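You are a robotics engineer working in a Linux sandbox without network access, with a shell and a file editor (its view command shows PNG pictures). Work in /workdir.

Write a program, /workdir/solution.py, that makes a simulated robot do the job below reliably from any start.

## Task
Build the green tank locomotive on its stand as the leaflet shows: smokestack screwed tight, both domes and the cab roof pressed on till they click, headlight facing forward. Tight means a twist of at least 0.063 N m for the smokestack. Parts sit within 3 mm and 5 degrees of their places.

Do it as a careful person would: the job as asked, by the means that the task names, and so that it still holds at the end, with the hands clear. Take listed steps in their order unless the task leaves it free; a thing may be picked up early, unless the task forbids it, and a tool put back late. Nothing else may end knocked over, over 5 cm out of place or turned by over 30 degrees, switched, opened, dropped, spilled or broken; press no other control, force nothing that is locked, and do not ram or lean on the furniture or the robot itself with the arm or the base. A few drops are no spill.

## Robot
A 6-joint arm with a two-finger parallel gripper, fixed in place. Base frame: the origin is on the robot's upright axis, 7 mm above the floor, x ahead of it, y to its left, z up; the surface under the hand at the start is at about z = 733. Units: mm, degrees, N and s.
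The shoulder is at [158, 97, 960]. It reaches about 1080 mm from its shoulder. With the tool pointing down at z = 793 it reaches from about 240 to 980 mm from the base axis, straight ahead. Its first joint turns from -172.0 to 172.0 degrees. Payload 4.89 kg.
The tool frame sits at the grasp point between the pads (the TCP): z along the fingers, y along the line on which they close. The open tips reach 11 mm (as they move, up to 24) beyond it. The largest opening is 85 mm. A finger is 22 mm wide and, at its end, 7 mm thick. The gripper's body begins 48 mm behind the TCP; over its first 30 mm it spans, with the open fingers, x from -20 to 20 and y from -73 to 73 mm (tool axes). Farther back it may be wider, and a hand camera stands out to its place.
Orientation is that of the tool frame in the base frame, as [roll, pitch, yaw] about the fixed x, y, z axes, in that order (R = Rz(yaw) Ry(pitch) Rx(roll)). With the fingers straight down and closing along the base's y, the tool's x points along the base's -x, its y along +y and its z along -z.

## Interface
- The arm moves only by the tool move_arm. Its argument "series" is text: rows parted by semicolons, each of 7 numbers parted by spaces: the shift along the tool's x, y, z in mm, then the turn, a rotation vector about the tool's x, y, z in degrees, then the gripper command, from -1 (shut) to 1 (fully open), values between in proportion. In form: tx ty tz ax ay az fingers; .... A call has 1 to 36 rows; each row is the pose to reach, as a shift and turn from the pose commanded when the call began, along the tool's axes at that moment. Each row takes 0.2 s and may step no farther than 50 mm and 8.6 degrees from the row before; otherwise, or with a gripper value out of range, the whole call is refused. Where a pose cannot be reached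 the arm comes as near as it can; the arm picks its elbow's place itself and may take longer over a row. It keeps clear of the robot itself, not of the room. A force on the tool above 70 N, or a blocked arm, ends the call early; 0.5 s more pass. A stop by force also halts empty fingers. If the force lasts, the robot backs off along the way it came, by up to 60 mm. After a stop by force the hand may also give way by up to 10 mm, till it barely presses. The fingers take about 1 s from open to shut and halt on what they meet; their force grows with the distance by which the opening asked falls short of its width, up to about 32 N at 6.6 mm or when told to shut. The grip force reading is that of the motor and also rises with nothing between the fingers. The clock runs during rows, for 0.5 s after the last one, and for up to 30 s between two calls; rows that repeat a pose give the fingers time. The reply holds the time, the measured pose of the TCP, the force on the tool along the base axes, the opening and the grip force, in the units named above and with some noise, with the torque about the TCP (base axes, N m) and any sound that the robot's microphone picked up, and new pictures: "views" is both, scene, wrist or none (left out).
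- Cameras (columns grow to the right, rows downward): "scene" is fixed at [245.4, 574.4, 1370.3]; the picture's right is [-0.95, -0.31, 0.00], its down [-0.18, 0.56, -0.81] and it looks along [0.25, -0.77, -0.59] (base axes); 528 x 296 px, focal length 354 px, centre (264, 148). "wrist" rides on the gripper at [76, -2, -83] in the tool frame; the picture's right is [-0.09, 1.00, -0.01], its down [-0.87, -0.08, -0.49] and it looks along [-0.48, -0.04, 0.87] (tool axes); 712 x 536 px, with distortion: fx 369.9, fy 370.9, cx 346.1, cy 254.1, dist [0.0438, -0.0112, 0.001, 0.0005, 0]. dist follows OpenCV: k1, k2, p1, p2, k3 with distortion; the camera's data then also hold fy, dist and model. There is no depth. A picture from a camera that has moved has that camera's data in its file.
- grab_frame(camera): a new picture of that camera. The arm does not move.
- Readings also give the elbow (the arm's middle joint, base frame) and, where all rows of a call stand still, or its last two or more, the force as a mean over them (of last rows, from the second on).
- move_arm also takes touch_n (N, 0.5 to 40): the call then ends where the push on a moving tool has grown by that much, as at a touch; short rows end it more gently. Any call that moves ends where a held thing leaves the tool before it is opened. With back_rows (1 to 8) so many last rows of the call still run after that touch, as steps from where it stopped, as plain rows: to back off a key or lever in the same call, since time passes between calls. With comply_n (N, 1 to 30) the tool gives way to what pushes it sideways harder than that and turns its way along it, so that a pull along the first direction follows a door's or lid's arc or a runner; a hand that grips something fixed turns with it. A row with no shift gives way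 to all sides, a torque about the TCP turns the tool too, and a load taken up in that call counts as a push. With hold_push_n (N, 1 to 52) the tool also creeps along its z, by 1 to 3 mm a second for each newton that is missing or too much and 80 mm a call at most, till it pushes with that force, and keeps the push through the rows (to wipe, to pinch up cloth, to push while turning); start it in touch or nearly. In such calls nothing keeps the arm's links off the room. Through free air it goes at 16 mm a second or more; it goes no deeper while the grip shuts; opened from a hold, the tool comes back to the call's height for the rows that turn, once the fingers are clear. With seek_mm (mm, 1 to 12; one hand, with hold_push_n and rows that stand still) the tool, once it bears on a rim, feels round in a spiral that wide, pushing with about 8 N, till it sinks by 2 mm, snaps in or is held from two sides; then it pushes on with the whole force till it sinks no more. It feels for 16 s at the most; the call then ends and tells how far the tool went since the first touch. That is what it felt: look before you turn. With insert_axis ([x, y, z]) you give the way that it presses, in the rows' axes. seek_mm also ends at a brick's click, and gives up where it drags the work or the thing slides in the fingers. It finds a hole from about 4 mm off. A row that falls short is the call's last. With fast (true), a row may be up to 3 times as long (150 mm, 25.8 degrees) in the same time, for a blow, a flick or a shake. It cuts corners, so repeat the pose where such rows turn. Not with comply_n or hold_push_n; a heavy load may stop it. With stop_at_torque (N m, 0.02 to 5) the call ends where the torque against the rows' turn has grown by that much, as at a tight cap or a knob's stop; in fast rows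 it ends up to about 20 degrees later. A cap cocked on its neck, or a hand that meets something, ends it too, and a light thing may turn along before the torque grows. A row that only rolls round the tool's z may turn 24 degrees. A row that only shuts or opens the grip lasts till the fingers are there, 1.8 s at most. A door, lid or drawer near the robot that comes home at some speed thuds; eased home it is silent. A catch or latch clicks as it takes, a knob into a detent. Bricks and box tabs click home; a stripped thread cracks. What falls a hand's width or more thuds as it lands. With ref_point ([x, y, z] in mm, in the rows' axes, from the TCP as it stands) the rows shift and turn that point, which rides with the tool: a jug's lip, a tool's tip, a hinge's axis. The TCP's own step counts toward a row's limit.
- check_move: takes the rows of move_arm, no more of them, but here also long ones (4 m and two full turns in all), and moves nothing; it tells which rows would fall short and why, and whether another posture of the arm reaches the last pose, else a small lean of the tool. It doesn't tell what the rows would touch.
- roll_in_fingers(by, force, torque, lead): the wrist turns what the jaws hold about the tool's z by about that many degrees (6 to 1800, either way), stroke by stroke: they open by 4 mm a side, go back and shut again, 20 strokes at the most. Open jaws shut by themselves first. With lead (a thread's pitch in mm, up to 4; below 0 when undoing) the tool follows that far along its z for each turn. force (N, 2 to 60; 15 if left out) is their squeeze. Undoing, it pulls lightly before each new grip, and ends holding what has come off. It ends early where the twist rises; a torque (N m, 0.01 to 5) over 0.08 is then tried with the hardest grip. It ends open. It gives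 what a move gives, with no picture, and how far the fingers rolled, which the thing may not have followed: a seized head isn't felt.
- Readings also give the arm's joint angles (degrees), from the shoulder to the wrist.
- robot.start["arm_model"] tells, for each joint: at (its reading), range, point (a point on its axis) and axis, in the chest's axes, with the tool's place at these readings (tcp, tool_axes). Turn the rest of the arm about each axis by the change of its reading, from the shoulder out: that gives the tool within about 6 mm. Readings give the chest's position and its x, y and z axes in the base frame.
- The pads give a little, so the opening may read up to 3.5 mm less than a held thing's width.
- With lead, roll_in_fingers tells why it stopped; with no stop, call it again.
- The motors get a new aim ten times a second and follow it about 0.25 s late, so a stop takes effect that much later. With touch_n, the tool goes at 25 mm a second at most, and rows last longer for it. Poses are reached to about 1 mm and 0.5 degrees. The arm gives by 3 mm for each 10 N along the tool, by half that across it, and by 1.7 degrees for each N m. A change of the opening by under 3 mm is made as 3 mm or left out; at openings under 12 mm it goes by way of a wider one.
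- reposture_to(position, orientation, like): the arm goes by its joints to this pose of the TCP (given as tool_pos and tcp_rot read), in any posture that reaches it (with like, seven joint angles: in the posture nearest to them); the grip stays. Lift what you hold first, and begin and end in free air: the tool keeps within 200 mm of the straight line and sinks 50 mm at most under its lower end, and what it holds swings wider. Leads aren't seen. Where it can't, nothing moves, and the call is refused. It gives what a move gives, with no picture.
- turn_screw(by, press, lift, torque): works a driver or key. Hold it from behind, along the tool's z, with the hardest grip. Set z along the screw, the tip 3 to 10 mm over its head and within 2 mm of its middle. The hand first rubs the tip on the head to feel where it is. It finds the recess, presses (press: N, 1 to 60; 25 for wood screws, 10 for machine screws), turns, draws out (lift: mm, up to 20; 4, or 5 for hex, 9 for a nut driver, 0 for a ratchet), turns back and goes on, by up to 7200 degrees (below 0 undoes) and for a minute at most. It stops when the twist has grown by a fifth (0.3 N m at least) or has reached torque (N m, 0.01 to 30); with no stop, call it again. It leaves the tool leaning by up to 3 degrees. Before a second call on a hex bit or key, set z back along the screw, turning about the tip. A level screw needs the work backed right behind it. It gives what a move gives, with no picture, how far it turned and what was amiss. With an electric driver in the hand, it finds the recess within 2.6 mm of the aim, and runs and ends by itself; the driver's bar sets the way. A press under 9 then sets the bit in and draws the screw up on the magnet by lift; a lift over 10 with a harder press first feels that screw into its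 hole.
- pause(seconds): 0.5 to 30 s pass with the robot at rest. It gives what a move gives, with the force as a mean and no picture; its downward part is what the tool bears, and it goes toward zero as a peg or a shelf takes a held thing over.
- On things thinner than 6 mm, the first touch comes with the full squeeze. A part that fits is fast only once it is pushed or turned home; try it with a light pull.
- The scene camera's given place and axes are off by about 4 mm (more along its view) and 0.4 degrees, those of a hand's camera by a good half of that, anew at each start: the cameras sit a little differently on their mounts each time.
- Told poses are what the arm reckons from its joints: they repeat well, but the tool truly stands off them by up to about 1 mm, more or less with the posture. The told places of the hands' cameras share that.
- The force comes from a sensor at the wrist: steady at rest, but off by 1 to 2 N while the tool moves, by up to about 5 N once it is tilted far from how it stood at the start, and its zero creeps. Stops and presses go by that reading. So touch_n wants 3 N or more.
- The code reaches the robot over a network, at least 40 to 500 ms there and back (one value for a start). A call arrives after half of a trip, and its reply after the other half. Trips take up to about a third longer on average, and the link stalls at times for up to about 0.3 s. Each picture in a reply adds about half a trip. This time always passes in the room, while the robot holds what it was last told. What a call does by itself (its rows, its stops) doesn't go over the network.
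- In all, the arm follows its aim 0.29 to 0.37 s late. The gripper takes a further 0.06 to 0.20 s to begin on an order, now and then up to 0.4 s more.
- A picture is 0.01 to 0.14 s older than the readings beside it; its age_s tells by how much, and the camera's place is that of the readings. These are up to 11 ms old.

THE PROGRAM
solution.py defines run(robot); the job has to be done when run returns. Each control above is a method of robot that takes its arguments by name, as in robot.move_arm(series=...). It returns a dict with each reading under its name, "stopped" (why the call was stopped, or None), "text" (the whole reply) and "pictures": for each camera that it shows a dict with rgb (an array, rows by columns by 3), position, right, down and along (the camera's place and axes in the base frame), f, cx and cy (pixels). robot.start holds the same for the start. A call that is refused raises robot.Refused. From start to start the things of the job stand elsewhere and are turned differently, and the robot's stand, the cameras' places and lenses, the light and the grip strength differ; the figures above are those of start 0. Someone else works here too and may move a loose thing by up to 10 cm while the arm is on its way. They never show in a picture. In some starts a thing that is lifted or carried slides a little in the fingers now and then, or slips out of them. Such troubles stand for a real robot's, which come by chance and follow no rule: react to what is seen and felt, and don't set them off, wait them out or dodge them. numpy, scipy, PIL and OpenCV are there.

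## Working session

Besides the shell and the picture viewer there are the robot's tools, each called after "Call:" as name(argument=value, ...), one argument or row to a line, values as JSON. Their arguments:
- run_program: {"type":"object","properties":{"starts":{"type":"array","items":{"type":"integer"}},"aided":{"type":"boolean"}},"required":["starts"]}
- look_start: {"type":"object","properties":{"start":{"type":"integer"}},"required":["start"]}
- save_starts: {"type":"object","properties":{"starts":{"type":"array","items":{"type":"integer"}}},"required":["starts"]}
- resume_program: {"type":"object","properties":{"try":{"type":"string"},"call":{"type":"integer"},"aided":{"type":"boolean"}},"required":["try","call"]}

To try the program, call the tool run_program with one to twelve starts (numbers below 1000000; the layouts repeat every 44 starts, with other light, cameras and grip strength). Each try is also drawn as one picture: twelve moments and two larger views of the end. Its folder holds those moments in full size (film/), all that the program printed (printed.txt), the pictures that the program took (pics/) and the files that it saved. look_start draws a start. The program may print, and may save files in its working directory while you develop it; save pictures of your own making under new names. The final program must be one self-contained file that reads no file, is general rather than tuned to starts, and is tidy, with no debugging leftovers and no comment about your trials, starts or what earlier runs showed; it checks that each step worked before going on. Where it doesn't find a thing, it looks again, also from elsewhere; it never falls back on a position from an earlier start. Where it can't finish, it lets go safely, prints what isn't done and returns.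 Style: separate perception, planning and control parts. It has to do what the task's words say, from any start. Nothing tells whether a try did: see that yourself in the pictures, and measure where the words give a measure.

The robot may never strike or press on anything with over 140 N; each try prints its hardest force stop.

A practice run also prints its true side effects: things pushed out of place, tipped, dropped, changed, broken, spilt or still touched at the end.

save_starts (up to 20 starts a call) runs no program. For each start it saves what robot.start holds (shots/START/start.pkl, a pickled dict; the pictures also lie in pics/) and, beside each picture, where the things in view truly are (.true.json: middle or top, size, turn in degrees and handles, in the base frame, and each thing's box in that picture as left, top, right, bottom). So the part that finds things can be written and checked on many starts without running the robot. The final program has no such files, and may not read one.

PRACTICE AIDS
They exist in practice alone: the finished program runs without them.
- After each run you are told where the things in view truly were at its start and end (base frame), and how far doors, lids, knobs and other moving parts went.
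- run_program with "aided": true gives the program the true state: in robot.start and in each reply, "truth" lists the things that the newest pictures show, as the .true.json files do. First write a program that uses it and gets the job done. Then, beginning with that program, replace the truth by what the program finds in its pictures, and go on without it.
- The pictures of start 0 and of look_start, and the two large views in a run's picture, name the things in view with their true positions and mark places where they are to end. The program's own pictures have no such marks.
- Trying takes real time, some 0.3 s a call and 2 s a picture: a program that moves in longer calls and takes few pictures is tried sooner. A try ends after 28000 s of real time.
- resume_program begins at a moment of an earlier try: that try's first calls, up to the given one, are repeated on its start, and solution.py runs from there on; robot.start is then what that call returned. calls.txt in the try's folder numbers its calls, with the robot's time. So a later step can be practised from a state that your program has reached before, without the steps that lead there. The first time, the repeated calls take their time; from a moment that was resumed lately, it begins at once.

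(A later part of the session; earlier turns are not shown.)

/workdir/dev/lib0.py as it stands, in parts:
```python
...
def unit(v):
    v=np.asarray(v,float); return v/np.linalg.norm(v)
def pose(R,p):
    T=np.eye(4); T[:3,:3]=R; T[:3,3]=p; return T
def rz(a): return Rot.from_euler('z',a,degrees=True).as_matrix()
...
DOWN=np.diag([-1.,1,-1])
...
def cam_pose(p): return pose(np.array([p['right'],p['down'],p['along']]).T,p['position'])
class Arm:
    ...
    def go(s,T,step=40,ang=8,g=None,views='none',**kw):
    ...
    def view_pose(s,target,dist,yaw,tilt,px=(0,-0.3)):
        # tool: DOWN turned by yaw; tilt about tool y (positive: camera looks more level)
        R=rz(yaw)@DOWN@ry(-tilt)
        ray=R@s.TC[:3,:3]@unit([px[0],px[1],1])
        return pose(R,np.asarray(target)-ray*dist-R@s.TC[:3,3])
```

View /workdir/tmp/l0.png

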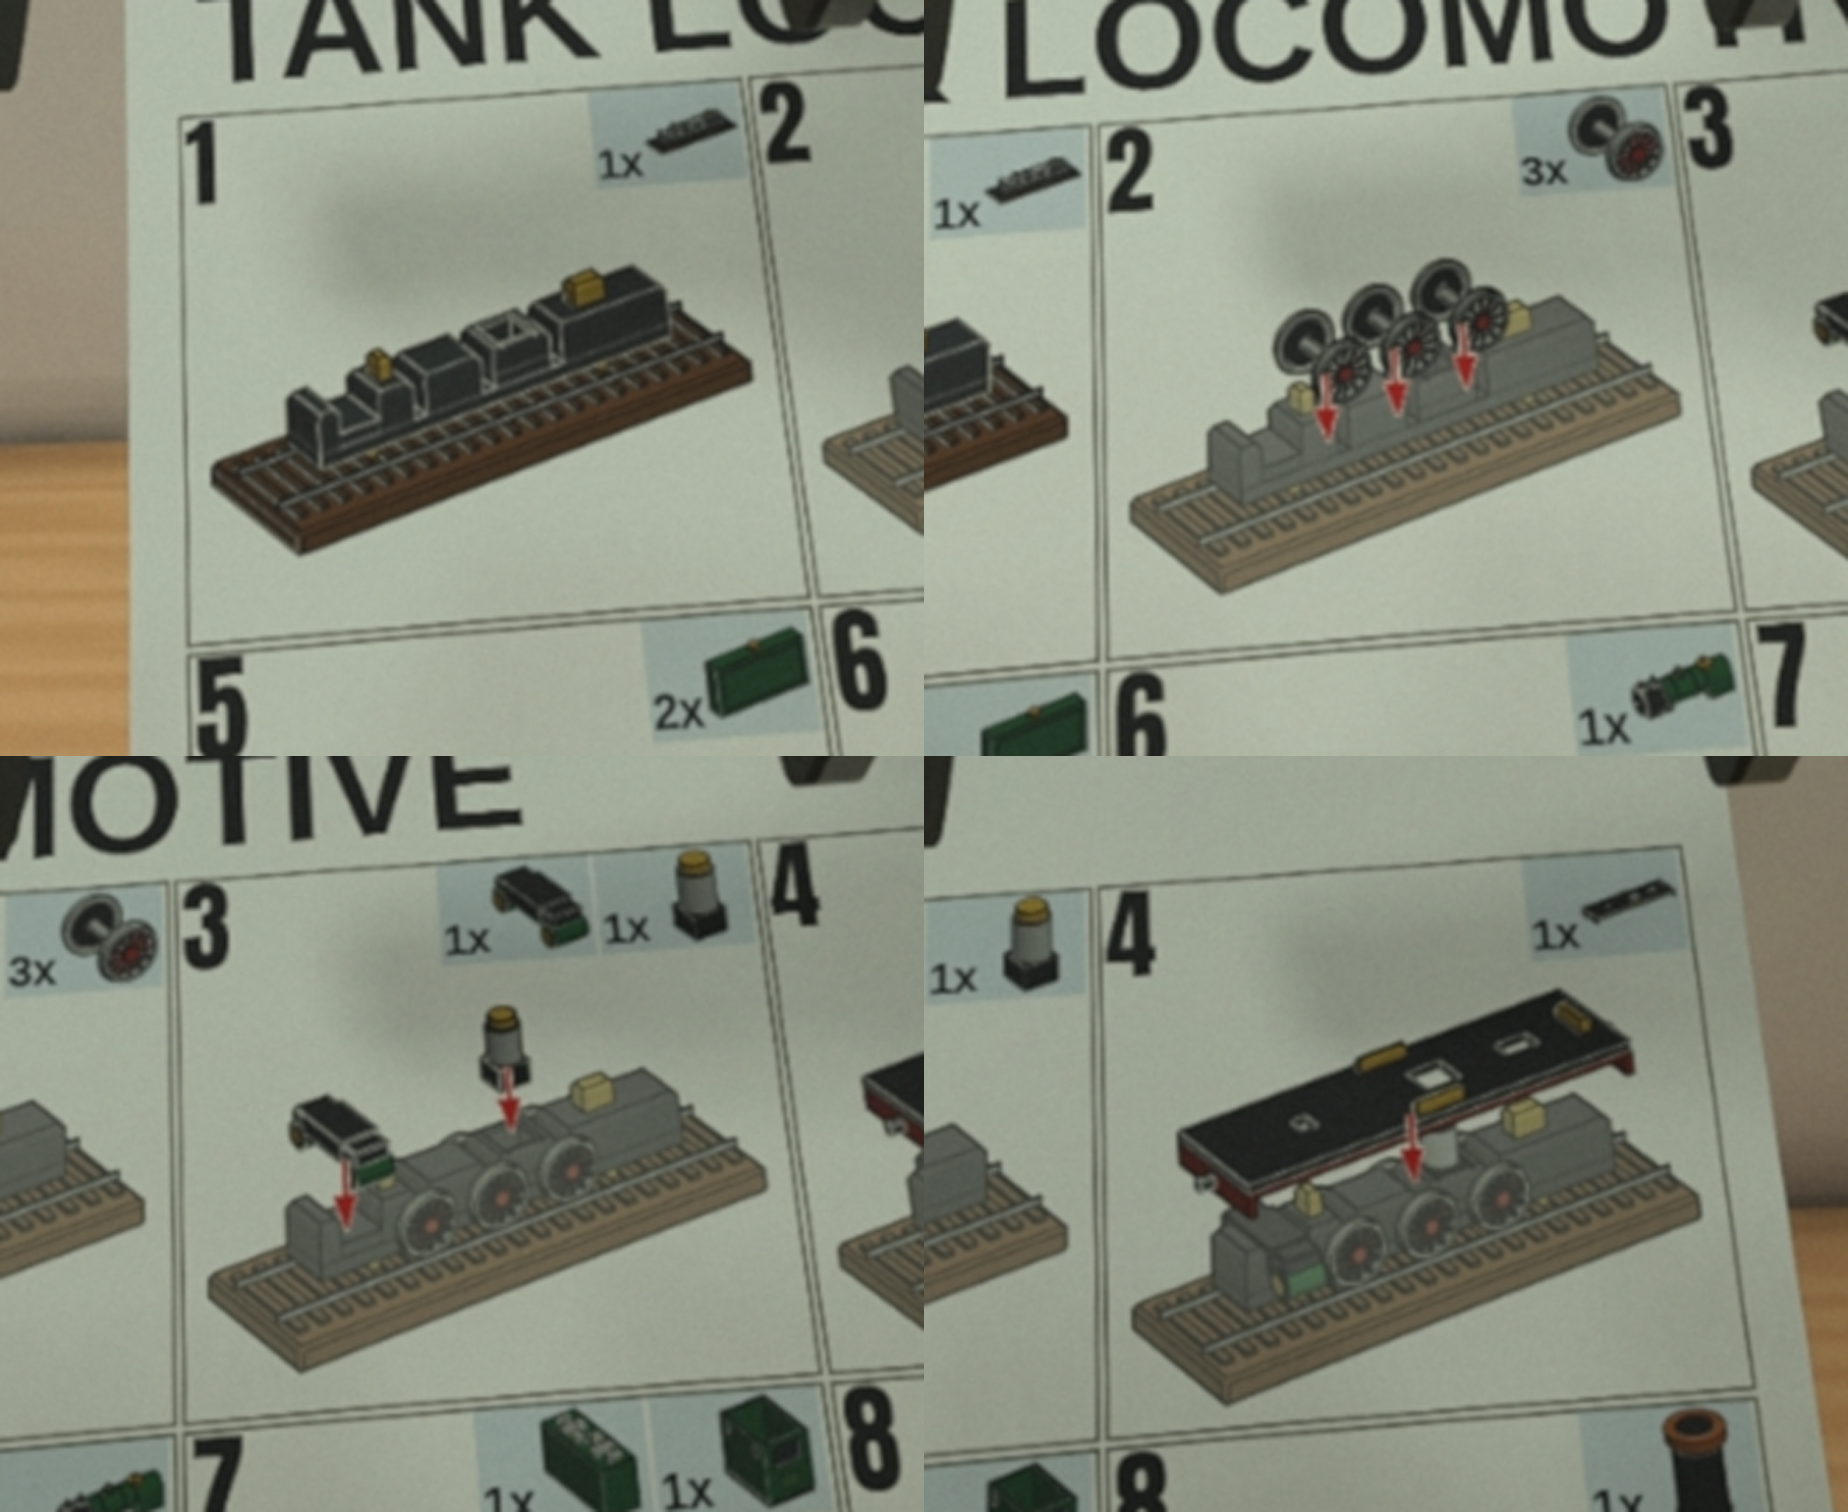

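View /workdir/tmp/l1.png

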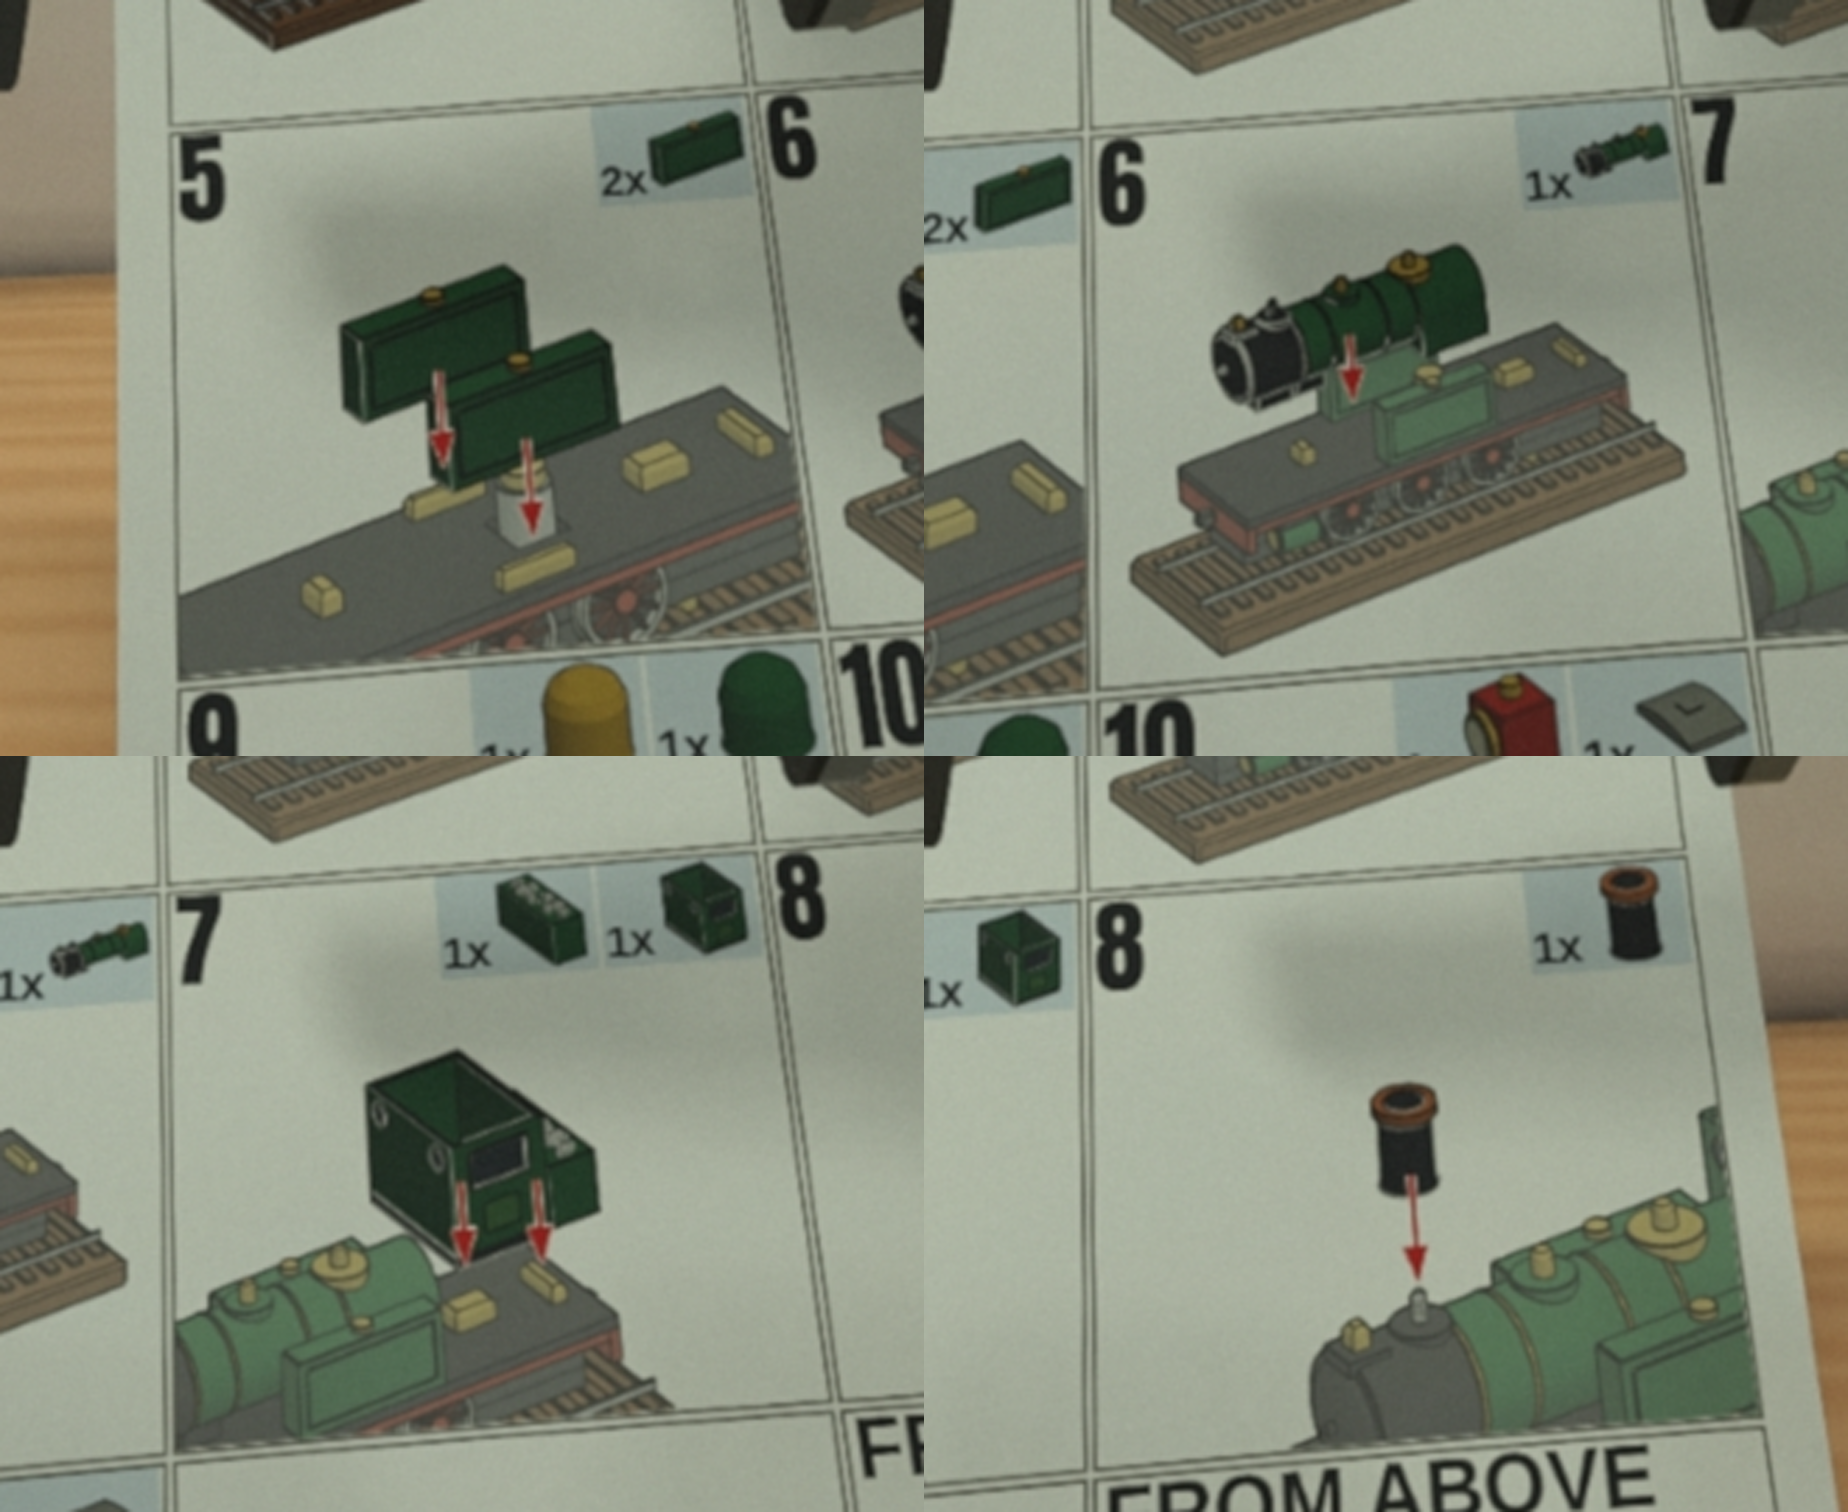

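View /workdir/tmp/l2.png

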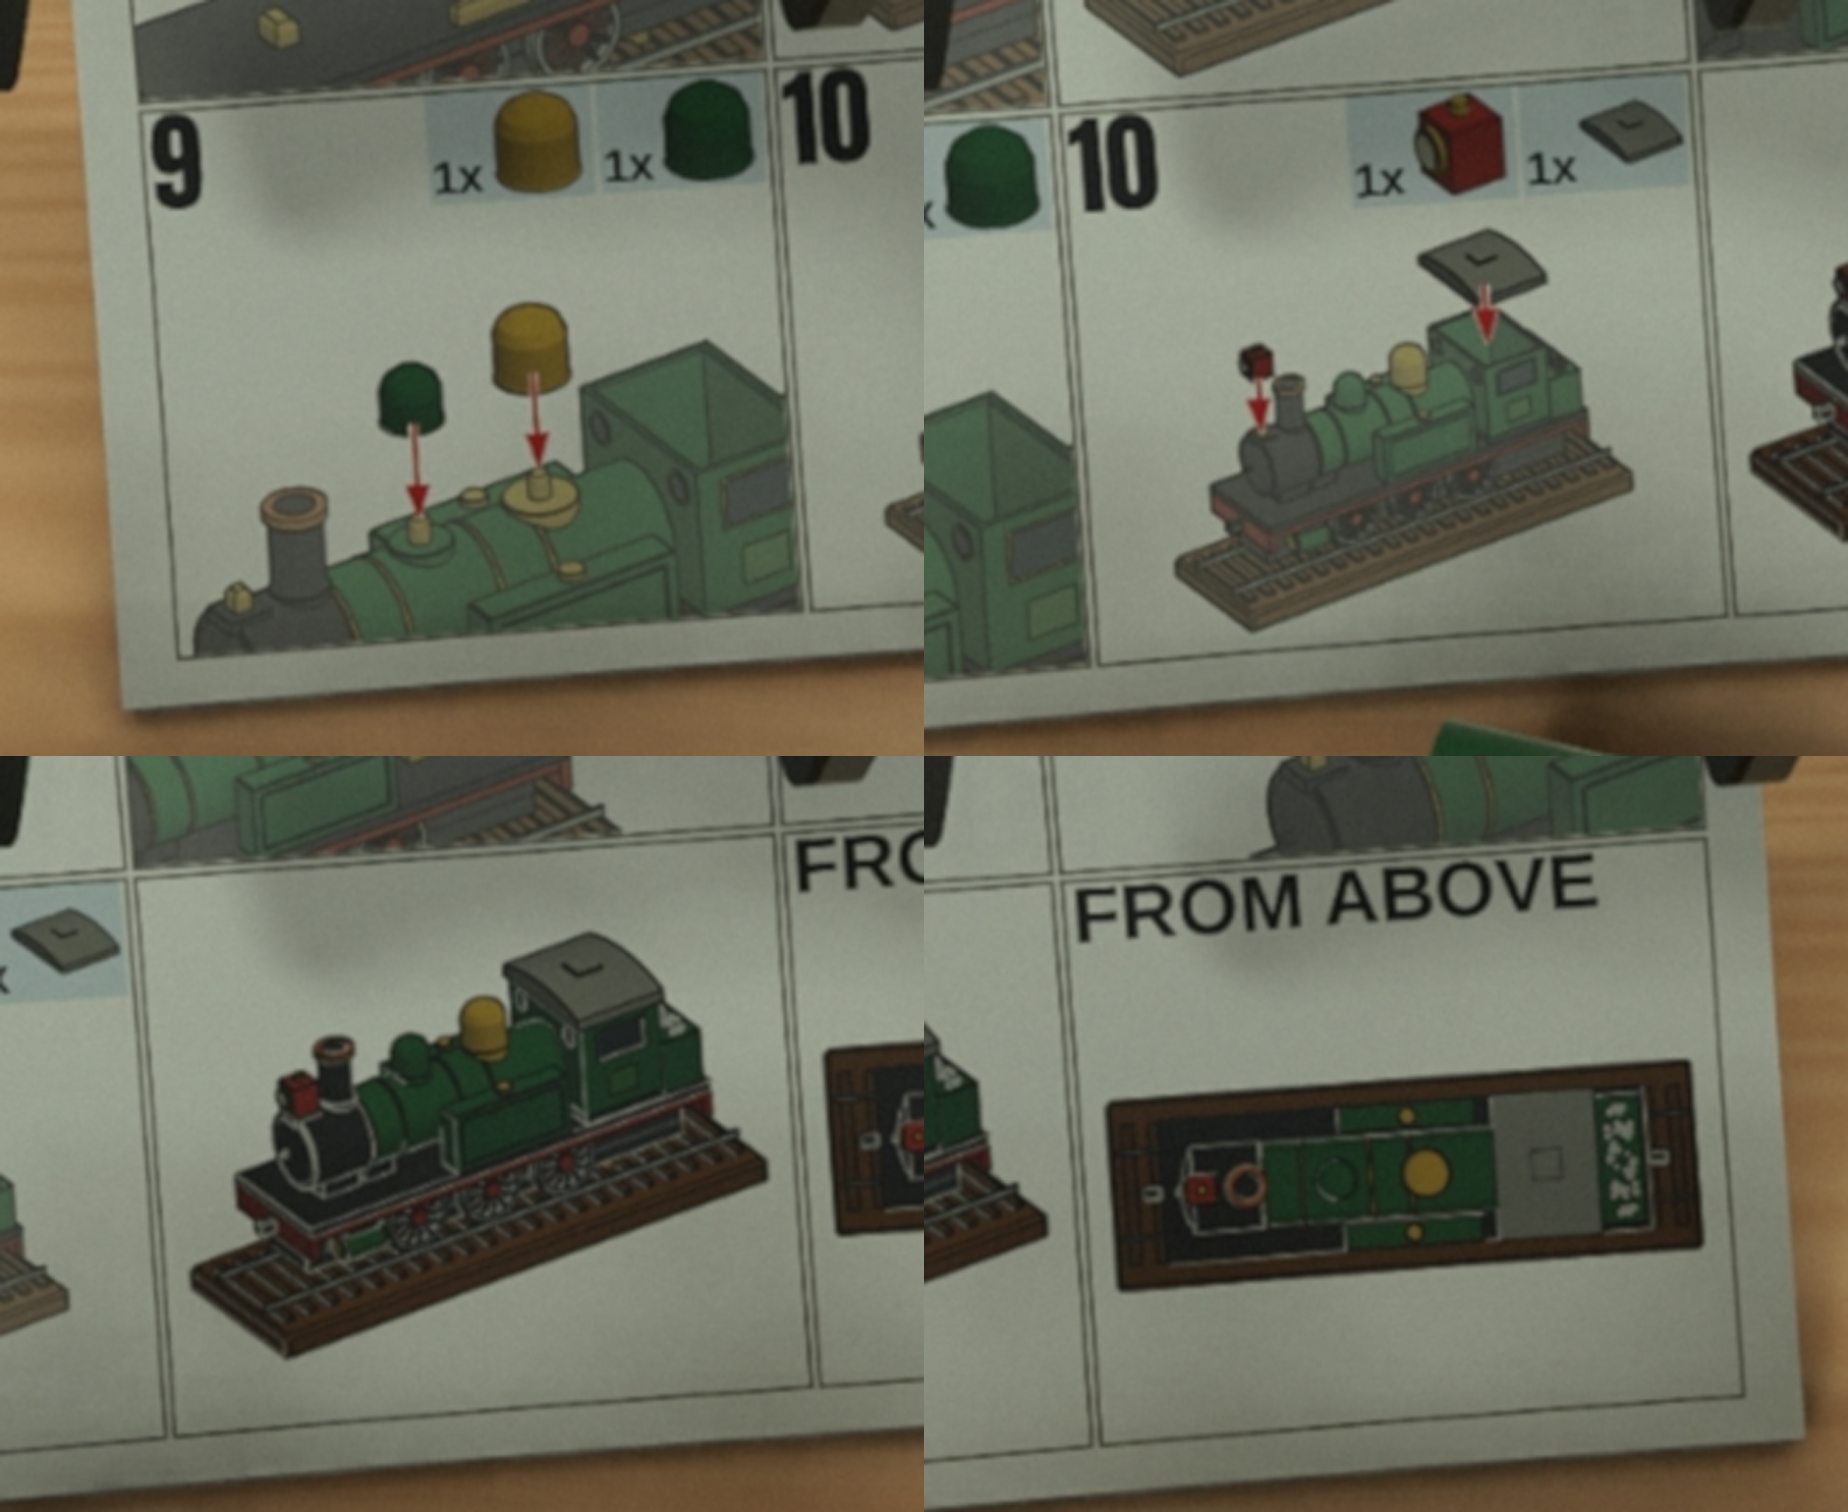

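```bash
cd /workdir && python3 -c "
import cv2,glob,numpy as np
ims=[cv2.imread(f'runs/005_start0/pics/{i:03d}_wrist.png') for i in (18,19,21,22)]
c=[cv2.resize(i[:330],None,fx=1.4,fy=1.4,interpolation=cv2.INTER_CUBIC) for i in ims]
cv2.imwrite(f'tmp/a.png',np.vstack([np.hstack(c[:2]),np.hstack(c[2:])]))
"
```

```text
(no output)
```

View /workdir/tmp/a.png

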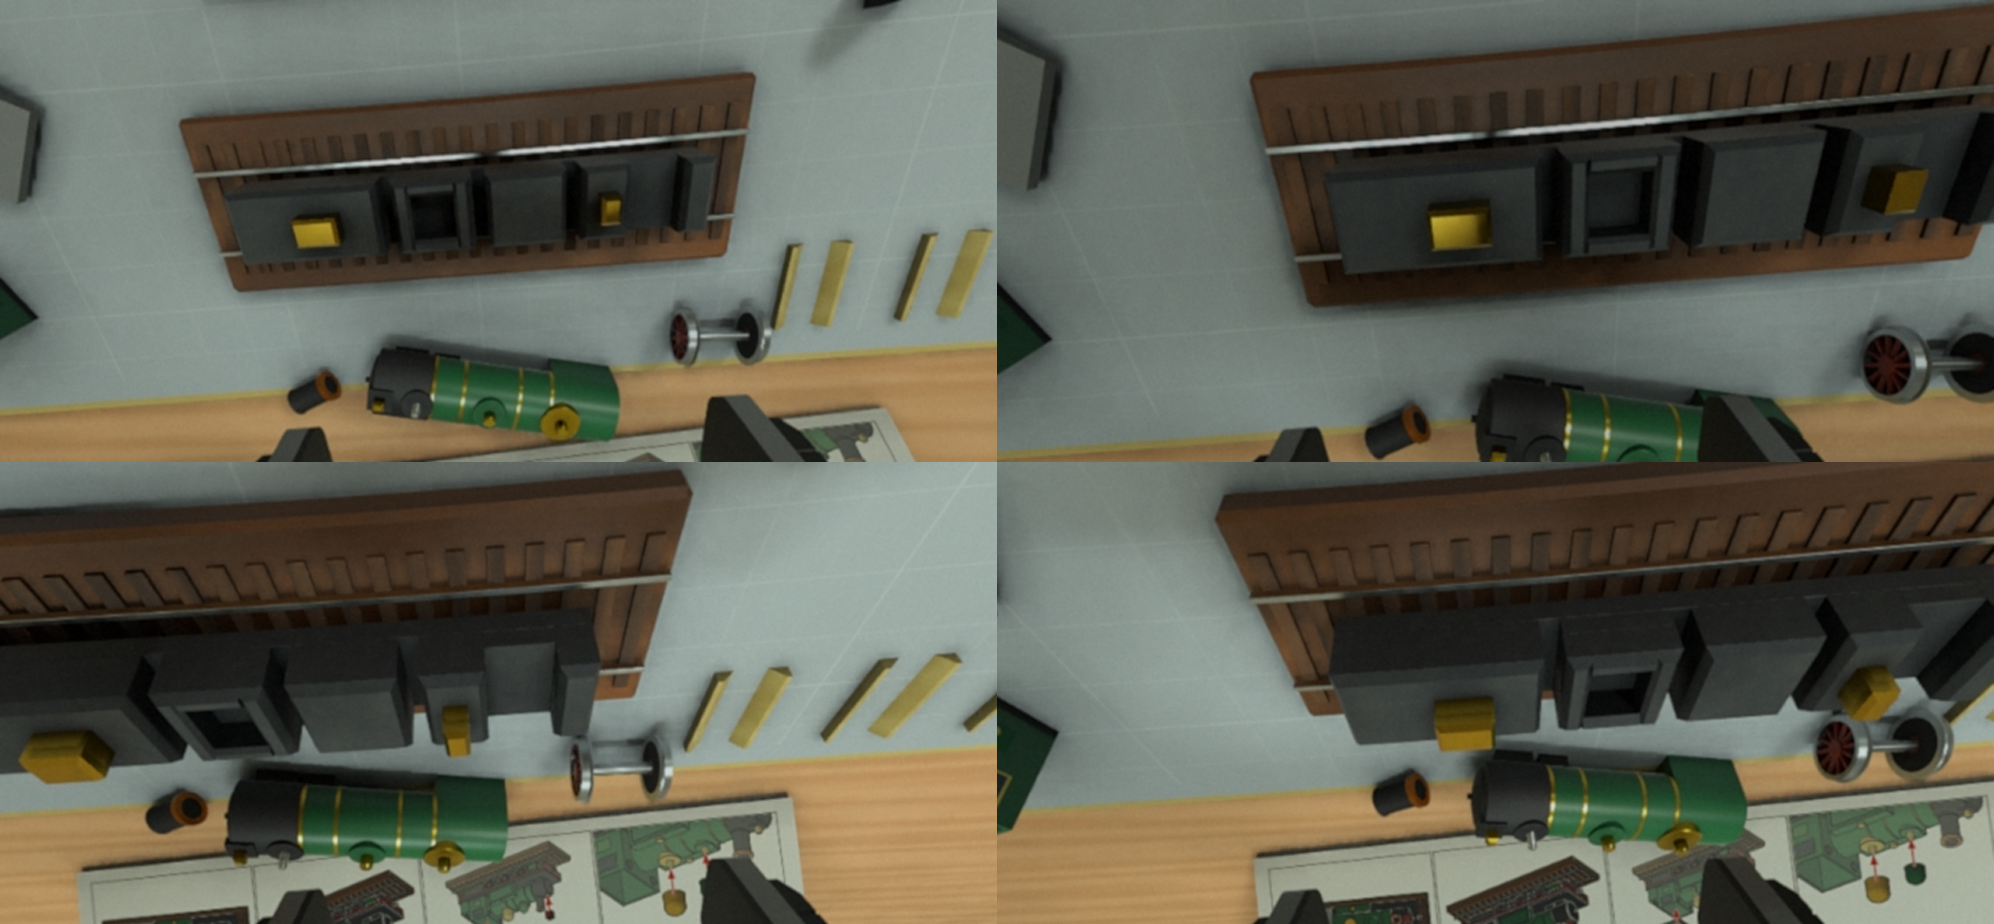

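View /workdir/runs/005_start0/film.png

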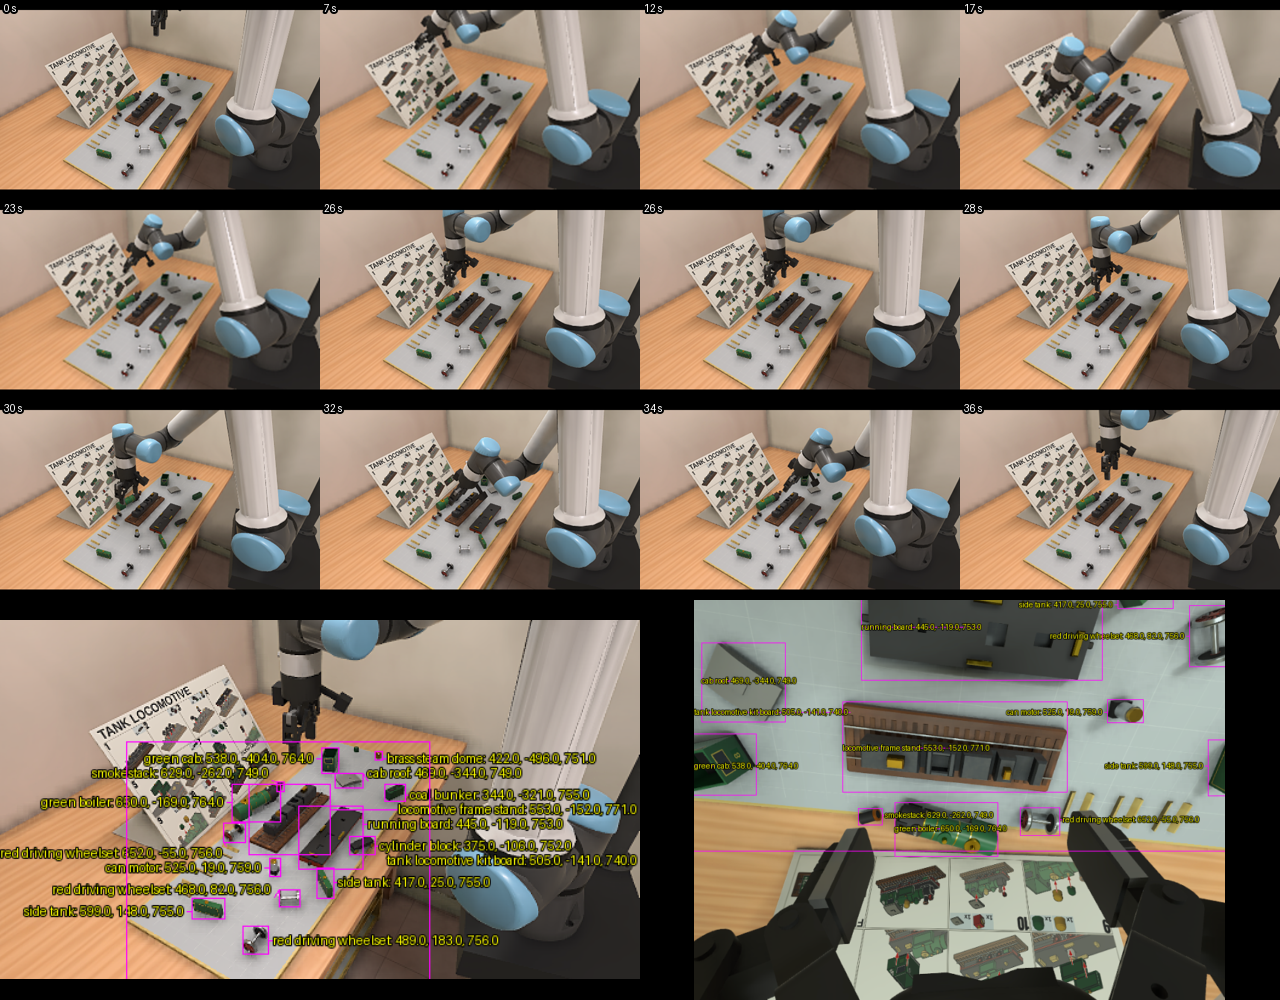

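```bash
cd /workdir && python3 - <<'E'
import json,collections
import numpy as np
rows={}
for s in range(32):
    t=json.load(open(f'shots/{s}/pics/000_scene.true.json'))['things']
    rows[s]=t
nom={}
sc={s:[o for o in t if o['name']=='running board'][0]['size'][0]/207 for s,t in rows.items()}
for it in range(10):
    D=collections.defaultdict(list)
    for s,t in rows.items():
        for o in t: D[o['name']].append(np.array(o['size'])/sc[s])
    nom={n:np.mean(v,0) for n,v in D.items()}
    for s,t in rows.items():
        a=np.concatenate([nom[o['name']] for o in t]); b=np.concatenate([o['size'] for o in t]); sc[s]=a@b/(a@a)
    k=sc[0]; sc={s:v/k for s,v in sc.items()}
for n,v in D.items(): print(n,nom[n].round(2),np.std(v,0).round(2))
print({s:round(float(v),3) for s,v in sc.items()})
for s,t in rows.items():
    if s>=20: print(s,[(o['name'],o['tilt']) for o in t if o['tilt']>0 and not (o['name']=='smokestack' and o['tilt']==87)])
print([(s,[o['tilt'] for o in t if o['name']=='smokestack']) for s,t in rows.items()])
E
cat dev/lib0.py > solution.py && cat >> solution.py <<'E'

PTS=np.array([[x,y,z] for x,y,z in [(sx*11,sy*50,12) for sx in(-1,1) for sy in (-1,1)]+[(sx*20,sy*75,-35) for sx in(-1,1) for sy in (-1,1)]+[(sx*50,sy*50,-150) for sx in(-1,1) for sy in (-1,1)]+[(sx*70,sy*70,-260) for sx in(-1,1) for sy in (-1,1)]+[(105,sy*30,-70) for sy in (-1,1)]],float)
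def run(robot):
    a=Arm(robot); t0=time.time()
    bl=np.array([730,40,735.]); n=np.array([-0.8834,0.1019,0.4574])
    def ok(T,zmin):
        P=PTS@T[:3,:3].T+T[:3,3]
        return ((P-bl)@n).min()>12 and P[:,2].min()>zmin
    data=[]
    def shot(name,c,d,yaw,tilt,px=(0,-0.2),zmin=803):
        for dd in range(d,d+71,10):
            T=a.view_pose(c,dd,yaw,tilt,px)
            if ok(T,zmin): break
        else: return
        up=a.cmd.copy(); up[:3,3]+=n*40+[0,0,30]; up2=T.copy(); up2[:3,3]+=n*40+[0,0,30]
        a.go(up)
        if abs(yaw-st['yaw'])>130: a.go(pose(rz((yaw+st['yaw'])/2)@DOWN,(up[:3,3]+up2[:3,3])/2))
        st['yaw']=yaw
        a.go(up2); r=a.go(T,views='wrist')
        data.append(dict(name=name,r=r,cmd=T))
    st={'yaw':0}
    c=np.array([553,-152,770.]); ax=np.array([0.208,0.978,0])
    for yaw,tilt,d,off in [(-11,-10,200,0),(-11,-10,160,55),(-11,-10,160,-55),(-11,35,140,-50),(-11,35,140,50),(-11,50,140,0),(35,20,170,0),(80,20,170,0),(80,-10,190,0),(-55,20,170,0),(-100,20,170,0),(-100,-10,190,0),(-150,0,190,0),(-190,0,190,0)]:
        shot('stand',c+ax*off,d,yaw,tilt,zmin=808)
    seen=set()
    for o in robot.start['truth']:
        if o['name'] in seen: continue
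        seen.add(o['name']); c=np.array(o['centre'])
        base=np.degrees(np.arctan2(c[1],c[0]-60))-15
        ys=[y for y in np.arange(-8,8)*90+o['yaw'] if abs(y-base)<155]
        d=int(100+max(o['size'])*0.3)
        far=np.linalg.norm(c[:2]-[553,-152])>190
        for y in ys: shot(o['name'],c,d,y,32,zmin=792 if far else 803)
        y=min(ys,key=lambda y:abs(y+45-base))
        shot(o['name'],c,d,y+45,20)
        shot(o['name'],c,d+20,y,-10,px=(0,-0.35))
    a.go(pose(a.cmd[:3,:3],a.cmd[:3,3]+[0,0,100]))
    a.go(pose(DOWN,[400,200,1080]))
    for yaw in (0,90,-90):
        for g in (1,0,-1) if yaw==0 else (-1,):
            a.go(pose(rz(yaw)@DOWN,[340,260,1050]),g=g); r=a.rows([a.cmd]*5,views='both'); data.append(dict(name='hand',r=r,cmd=a.cmd))
    pickle.dump(data,open('data.pkl','wb'))
    print(len(data),time.time()-t0)
    import os; print(os.getcwd(),os.cpu_count())
E
```

```text
red driving wheelset [27.78 37.14 27.78] [0.29 0.3  0.29]
can motor [15.65 15.65 34.24] [0.23 0.23 0.32]
cylinder block [18.76 55.77 19.69] [0.23 0.26 0.27]
running board [207.33  56.76  21.59] [0.32 0.26 0.31]
side tank [54.78 10.7  26.37] [0.26 0.31 0.3 ]
green boiler [122.22  33.64  45.07] [0.26 0.26 0.27]
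green cab [37.14 54.78 45.07] [0.3  0.26 0.27]
coal bunker [18.7  50.96 25.42] [0.24 0.3  0.31]
red headlight [13.75 11.71 13.75] [0.21 0.25 0.21]
cab roof [41.06 57.72 14.68] [0.26 0.27 0.25]
smokestack [15.93 15.93 22.56] [0.29 0.29 0.33]
green sand dome [15.75 15.75 14.73] [0.19 0.19 0.2 ]
brass steam dome [18.74 18.74 18.74] [0.21 0.21 0.21]
tank locomotive kit board [783.39 303.58  13.97] [0.13 0.25 0.24]
locomotive frame stand [231.1   74.35  57.63] [0.14 0.27 0.26]
{0: 1.0, 1: 1.016, 2: 1.021, 3: 0.956, 4: 0.951, 5: 0.947, 6: 0.954, 7: 0.977, 8: 0.96, 9: 0.973, 10: 1.012, 11: 0.988, 12: 0.973, 13: 0.982, 14: 0.973, 15: 1.016, 16: 0.961, 17: 0.973, 18: 0.965, 19: 0.949, 20: 1.004, 21: 1.001, 22: 0.965, 23: 1.001, 24: 0.97, 25: 1.004, 26: 0.948, 27: 0.992, 28: 1.008, 29: 0.954, 30: 1.018, 31: 0.983}
20 []
21 []
22 [('side tank', 90)]
23 [('smokestack', 85)]
24 [('smokestack', 62)]
25 [('red driving wheelset', 16), ('cab roof', 14)]
26 [('red driving wheelset', 16), ('red driving wheelset', 16)]
27 [('red driving wheelset', 7), ('red driving wheelset', 7), ('red driving wheelset', 7), ('side tank', 14)]
28 []
29 [('red driving wheelset', 7), ('red driving wheelset', 7), ('red driving wheelset', 16), ('green boiler', 6), ('green cab', 10)]
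30 []
31 []
[(0, [87]), (1, [85]), (2, [85]), (3, [87]), (4, [87]), (5, [87]), (6, [87]), (7, []), (8, [87]), (9, [87]), (10, [87]), (11, [87]), (12, [87]), (13, [87]), (14, [87]), (15, [87]), (16, [87]), (17, [87]), (18, [87]), (19, [87]), (20, [87]), (21, [87]), (22, [87]), (23, [85]), (24, [62]), (25, [87]), (26, [87]), (27, [87]), (28, [87]), (29, [87]), (30, [87]), (31, [])]
```

Call:
run_program(
  starts=[0],
  aided=true,
)

```text
start 0: the program ran to its end; ended at 478 s after 278 calls; force stops 0; side effects: none; picture: runs/006_start0/film.png
truly, at the start (base frame, mm): red driving wheelset middle [489.0, 183.0, 756.0], turned 171.0 degrees; red driving wheelset middle [652.0, -55.0, 756.0], turned -15.0 degrees; red driving wheelset middle [468.0, 82.0, 756.0], turned -68.0 degrees; can motor middle [525.0, 19.0, 759.0], turned 89.0 degrees; cylinder block middle [375.0, -106.0, 752.0], turned 138.0 degrees; running board middle [445.0, -119.0, 753.0], turned 79.0 degrees; side tank middle [417.0, 25.0, 755.0], turned -50.0 degrees; side tank middle [599.0, 148.0, 755.0], turned 180.0 degrees; green boiler middle [650.0, -169.0, 764.0], turned 65.0 degrees; green cab middle [538.0, -404.0, 764.0], turned 7.0 degrees; coal bunker middle [344.0, -321.0, 755.0], turned 145.0 degrees; red headlight middle [390.0, -498.0, 749.0], turned 127.0 degrees; cab roof middle [469.0, -344.0, 749.0], turned 134.0 degrees; smokestack middle [629.0, -262.0, 749.0], turned -76.0 degrees; green sand dome middle [490.0, -512.0, 749.0], turned 78.0 degrees; brass steam dome middle [422.0, -496.0, 751.0], turned -131.0 degrees
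truly, at the end (base frame, mm): red driving wheelset middle [570.0, 249.0, 752.0], turned -95.0 degrees; red driving wheelset middle [653.0, -55.0, 756.0], turned -15.0 degrees; red driving wheelset middle [469.0, 81.0, 756.0], turned -68.0 degrees; can motor middle [525.0, 19.0, 759.0], turned 89.0 degrees; cylinder block middle [375.0, -106.0, 752.0], turned 138.0 degrees; running board middle [445.0, -119.0, 753.0], turned 79.0 degrees; side tank middle [417.0, 25.0, 755.0], turned -50.0 degrees; side tank middle [599.0, 148.0, 755.0], turned 180.0 degrees; green boiler middle [650.0, -169.0, 764.0], turned 65.0 degrees; green cab middle [538.0, -404.0, 764.0], turned 7.0 degrees; coal bunker middle [344.0, -321.0, 755.0], turned 145.0 degrees; cab roof middle [469.0, -344.0, 749.0], turned 134.0 degrees; smokestack middle [677.0, -270.0, 740.0], turned -37.0 degrees; brass steam dome middle [422.0, -496.0, 751.0], turned -131.0 degrees
89 251.74307322502136
/workdir/runs/006_start0 2
```

```bash
cd /workdir && cat > dev/view0.py <<'E'
import sys; sys.path.insert(0,'/workdir/dev')
from lib0 import *
data=pickle.load(open('/workdir/runs/006_start0/data.pkl','rb'))
start=json=None
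def proj(p,P):
    T=np.linalg.inv(cam_pose(p)); Q=np.atleast_2d(P)@T[:3,:3].T+T[:3,3]
    K=np.array([[p['f'],0,p['cx']],[0,p['fy'],p['cy']],[0,0,1]])
    return cv2.projectPoints(Q,np.zeros(3),np.zeros(3),K,p['dist'])[0][:,0]
def crop(p,c,half,n):
    # virtual camera aimed at c, upright
    C=cam_pose(p); z=unit(c-C[:3,3]); d=np.linalg.norm(c-C[:3,3])
    x=unit(np.cross(z,[0,0,1])) if abs(z[2])<0.97 else unit(np.cross(-C[:3,1],z)); y=np.cross(z,x)
    g=np.linspace(-half,half,n); P=c+g[None,:,None]*x+g[:,None,None]*y
    uv=proj(p,P.reshape(-1,3)).reshape(n,n,2).astype(np.float32)
    im=cv2.remap(p['rgb'][:,:,::-1].copy(),uv[...,0],uv[...,1],cv2.INTER_CUBIC)
    return (255*np.clip(im/190,0,1)**0.7).astype(np.uint8)
def thing(d):
    p=d['r']['pictures']['wrist']
    L=[o for o in d['r']['truth'] if o['name']==d['name']]
    return min(L,key=lambda o:np.linalg.norm(np.array(o['centre'])-p['position']))
if __name__=='__main__':
    names=[]
    for d in data:
        if d['name'] not in names: names.append(d['name'])
    print(names)
    rows=[]
    for nm in names[1:-1]:
        L=[]
        for d in data:
            if d['name']==nm:
                o=thing(d); L.append(crop(d['r']['pictures']['wrist'],np.array(o['centre']),np.linalg.norm(o['size'])*0.53,320))
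                if 'wheel' in nm or 'smoke' in nm: print(d['r']['time_s'],o['centre'],o['yaw'],o['tilt'])
        L+=[np.zeros_like(L[0])]*(6-len(L)); rows.append(np.hstack(L))
    for k in range(3): cv2.imwrite(f'/workdir/tmp/p{k}.jpg',np.vstack(rows[k*5:k*5+5]))
    for d in data[:22]: print(d['r']['time_s'],[(o['centre'],o['yaw'],o['tilt']) for o in d['r']['truth'] if 'wheel' in o['name'] or 'smoke' in o['name']])
E
python3 dev/view0.py
```

```text
['stand', 'red driving wheelset', 'can motor', 'cylinder block', 'running board', 'side tank', 'green boiler', 'green cab', 'coal bunker', 'red headlight', 'cab roof', 'smokestack', 'green sand dome', 'brass steam dome', 'hand']
75.6 [556.0, 229.0, 756.0] 50.0 18
81.9 [469.0, 81.0, 756.0] -68.0 7
88.0 [469.0, 81.0, 756.0] -68.0 7
93.0 [469.0, 81.0, 756.0] -68.0 7
98.1 [570.0, 249.0, 752.0] -95.0 109
359.1 [677.0, -270.0, 740.0] -37.0 85
365.2 [677.0, -270.0, 740.0] -37.0 85
370.5 [677.0, -270.0, 740.0] -37.0 85
378.9 [677.0, -270.0, 740.0] -37.0 85
384.2 [677.0, -270.0, 740.0] -37.0 85Traceback (most recent call last):
  File "/workdir/dev/view0.py", line 31, in <module>
    o=thing(d); L.append(crop(d['r']['pictures']['wrist'],np.array(o['centre']),np.linalg.norm(o['size'])*0.53,320))
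  File "/workdir/dev/view0.py", line 20, in thing
    return min(L,key=lambda o:np.linalg.norm(np.array(o['centre'])-p['position']))
ValueError: min() iterable argument is empty
```

View /workdir/tmp/p0.jpg

```text
The path /workdir/tmp/p0.jpg does not exist. Please provide a valid path.
```

View /workdir/tmp/p1.jpg

```text
The path /workdir/tmp/p1.jpg does not exist. Please provide a valid path.
```

View /workdir/tmp/p2.jpg

```text
The path /workdir/tmp/p2.jpg does not exist. Please provide a valid path.
```

```bash
cd /workdir && python3 - <<'E'
s=open('dev/view0.py').read()
s=s.replace("    return min(L,","    if not L: L=[o for o in __import__('json').load(open('/workdir/shots/0/pics/000_scene.true.json'))['things'] if o['name']==d['name']]\n    return min(L,")
s=s.replace("                if 'wheel' in nm or","                if 0 and").replace("data[:22]","data[:20:2]")
open('dev/view0.py','w').write(s)
E
python3 dev/view0.py
```

```text
['stand', 'red driving wheelset', 'can motor', 'cylinder block', 'running board', 'side tank', 'green boiler', 'green cab', 'coal bunker', 'red headlight', 'cab roof', 'smokestack', 'green sand dome', 'brass steam dome', 'hand']
4.9 [([489.0, 183.0, 756.0], 171.0, 0), ([652.0, -55.0, 756.0], -15.0, 0), ([468.0, 82.0, 756.0], -68.0, 0), ([629.0, -262.0, 749.0], -76.0, 87)]
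13.4 [([489.0, 183.0, 756.0], 171.0, 0), ([652.0, -55.0, 756.0], -15.0, 0), ([468.0, 82.0, 756.0], -68.0, 0), ([629.0, -262.0, 749.0], -76.0, 87)]
22.8 [([489.0, 183.0, 756.0], 171.0, 0), ([652.0, -55.0, 756.0], -15.0, 0), ([468.0, 82.0, 756.0], -68.0, 0), ([629.0, -262.0, 749.0], -76.0, 87)]
32.2 [([489.0, 183.0, 756.0], 171.0, 0), ([652.0, -55.0, 756.0], -15.0, 0), ([468.0, 82.0, 756.0], -68.0, 0), ([629.0, -262.0, 749.0], -76.0, 87)]
41.7 [([489.0, 183.0, 756.0], 171.0, 0), ([652.0, -55.0, 756.0], -15.0, 0), ([468.0, 82.0, 756.0], -68.0, 0), ([629.0, -262.0, 749.0], -76.0, 87)]
54.8 [([489.0, 183.0, 756.0], 171.0, 0), ([652.0, -55.0, 756.0], -15.0, 0), ([468.0, 82.0, 756.0], -68.0, 0), ([629.0, -262.0, 749.0], -76.0, 87)]
64.5 [([489.0, 183.0, 756.0], 171.0, 0), ([652.0, -55.0, 756.0], -15.0, 0), ([468.0, 82.0, 756.0], -68.0, 0), ([629.0, -262.0, 749.0], -76.0, 87)]
75.6 [([556.0, 229.0, 756.0], 50.0, 18), ([652.0, -55.0, 756.0], -15.0, 1), ([468.0, 82.0, 756.0], -68.0, 0), ([642.0, -262.0, 744.0], -2.0, 77)]
88.0 [([570.0, 249.0, 752.0], -95.0, 109), ([653.0, -55.0, 756.0], -15.0, 7), ([469.0, 81.0, 756.0], -68.0, 7), ([677.0, -270.0, 740.0], -37.0, 85)]
98.1 [([570.0, 249.0, 752.0], -95.0, 109), ([653.0, -55.0, 756.0], -15.0, 7), ([469.0, 81.0, 756.0], -68.0, 7), ([677.0, -270.0, 740.0], -37.0, 85)]
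```

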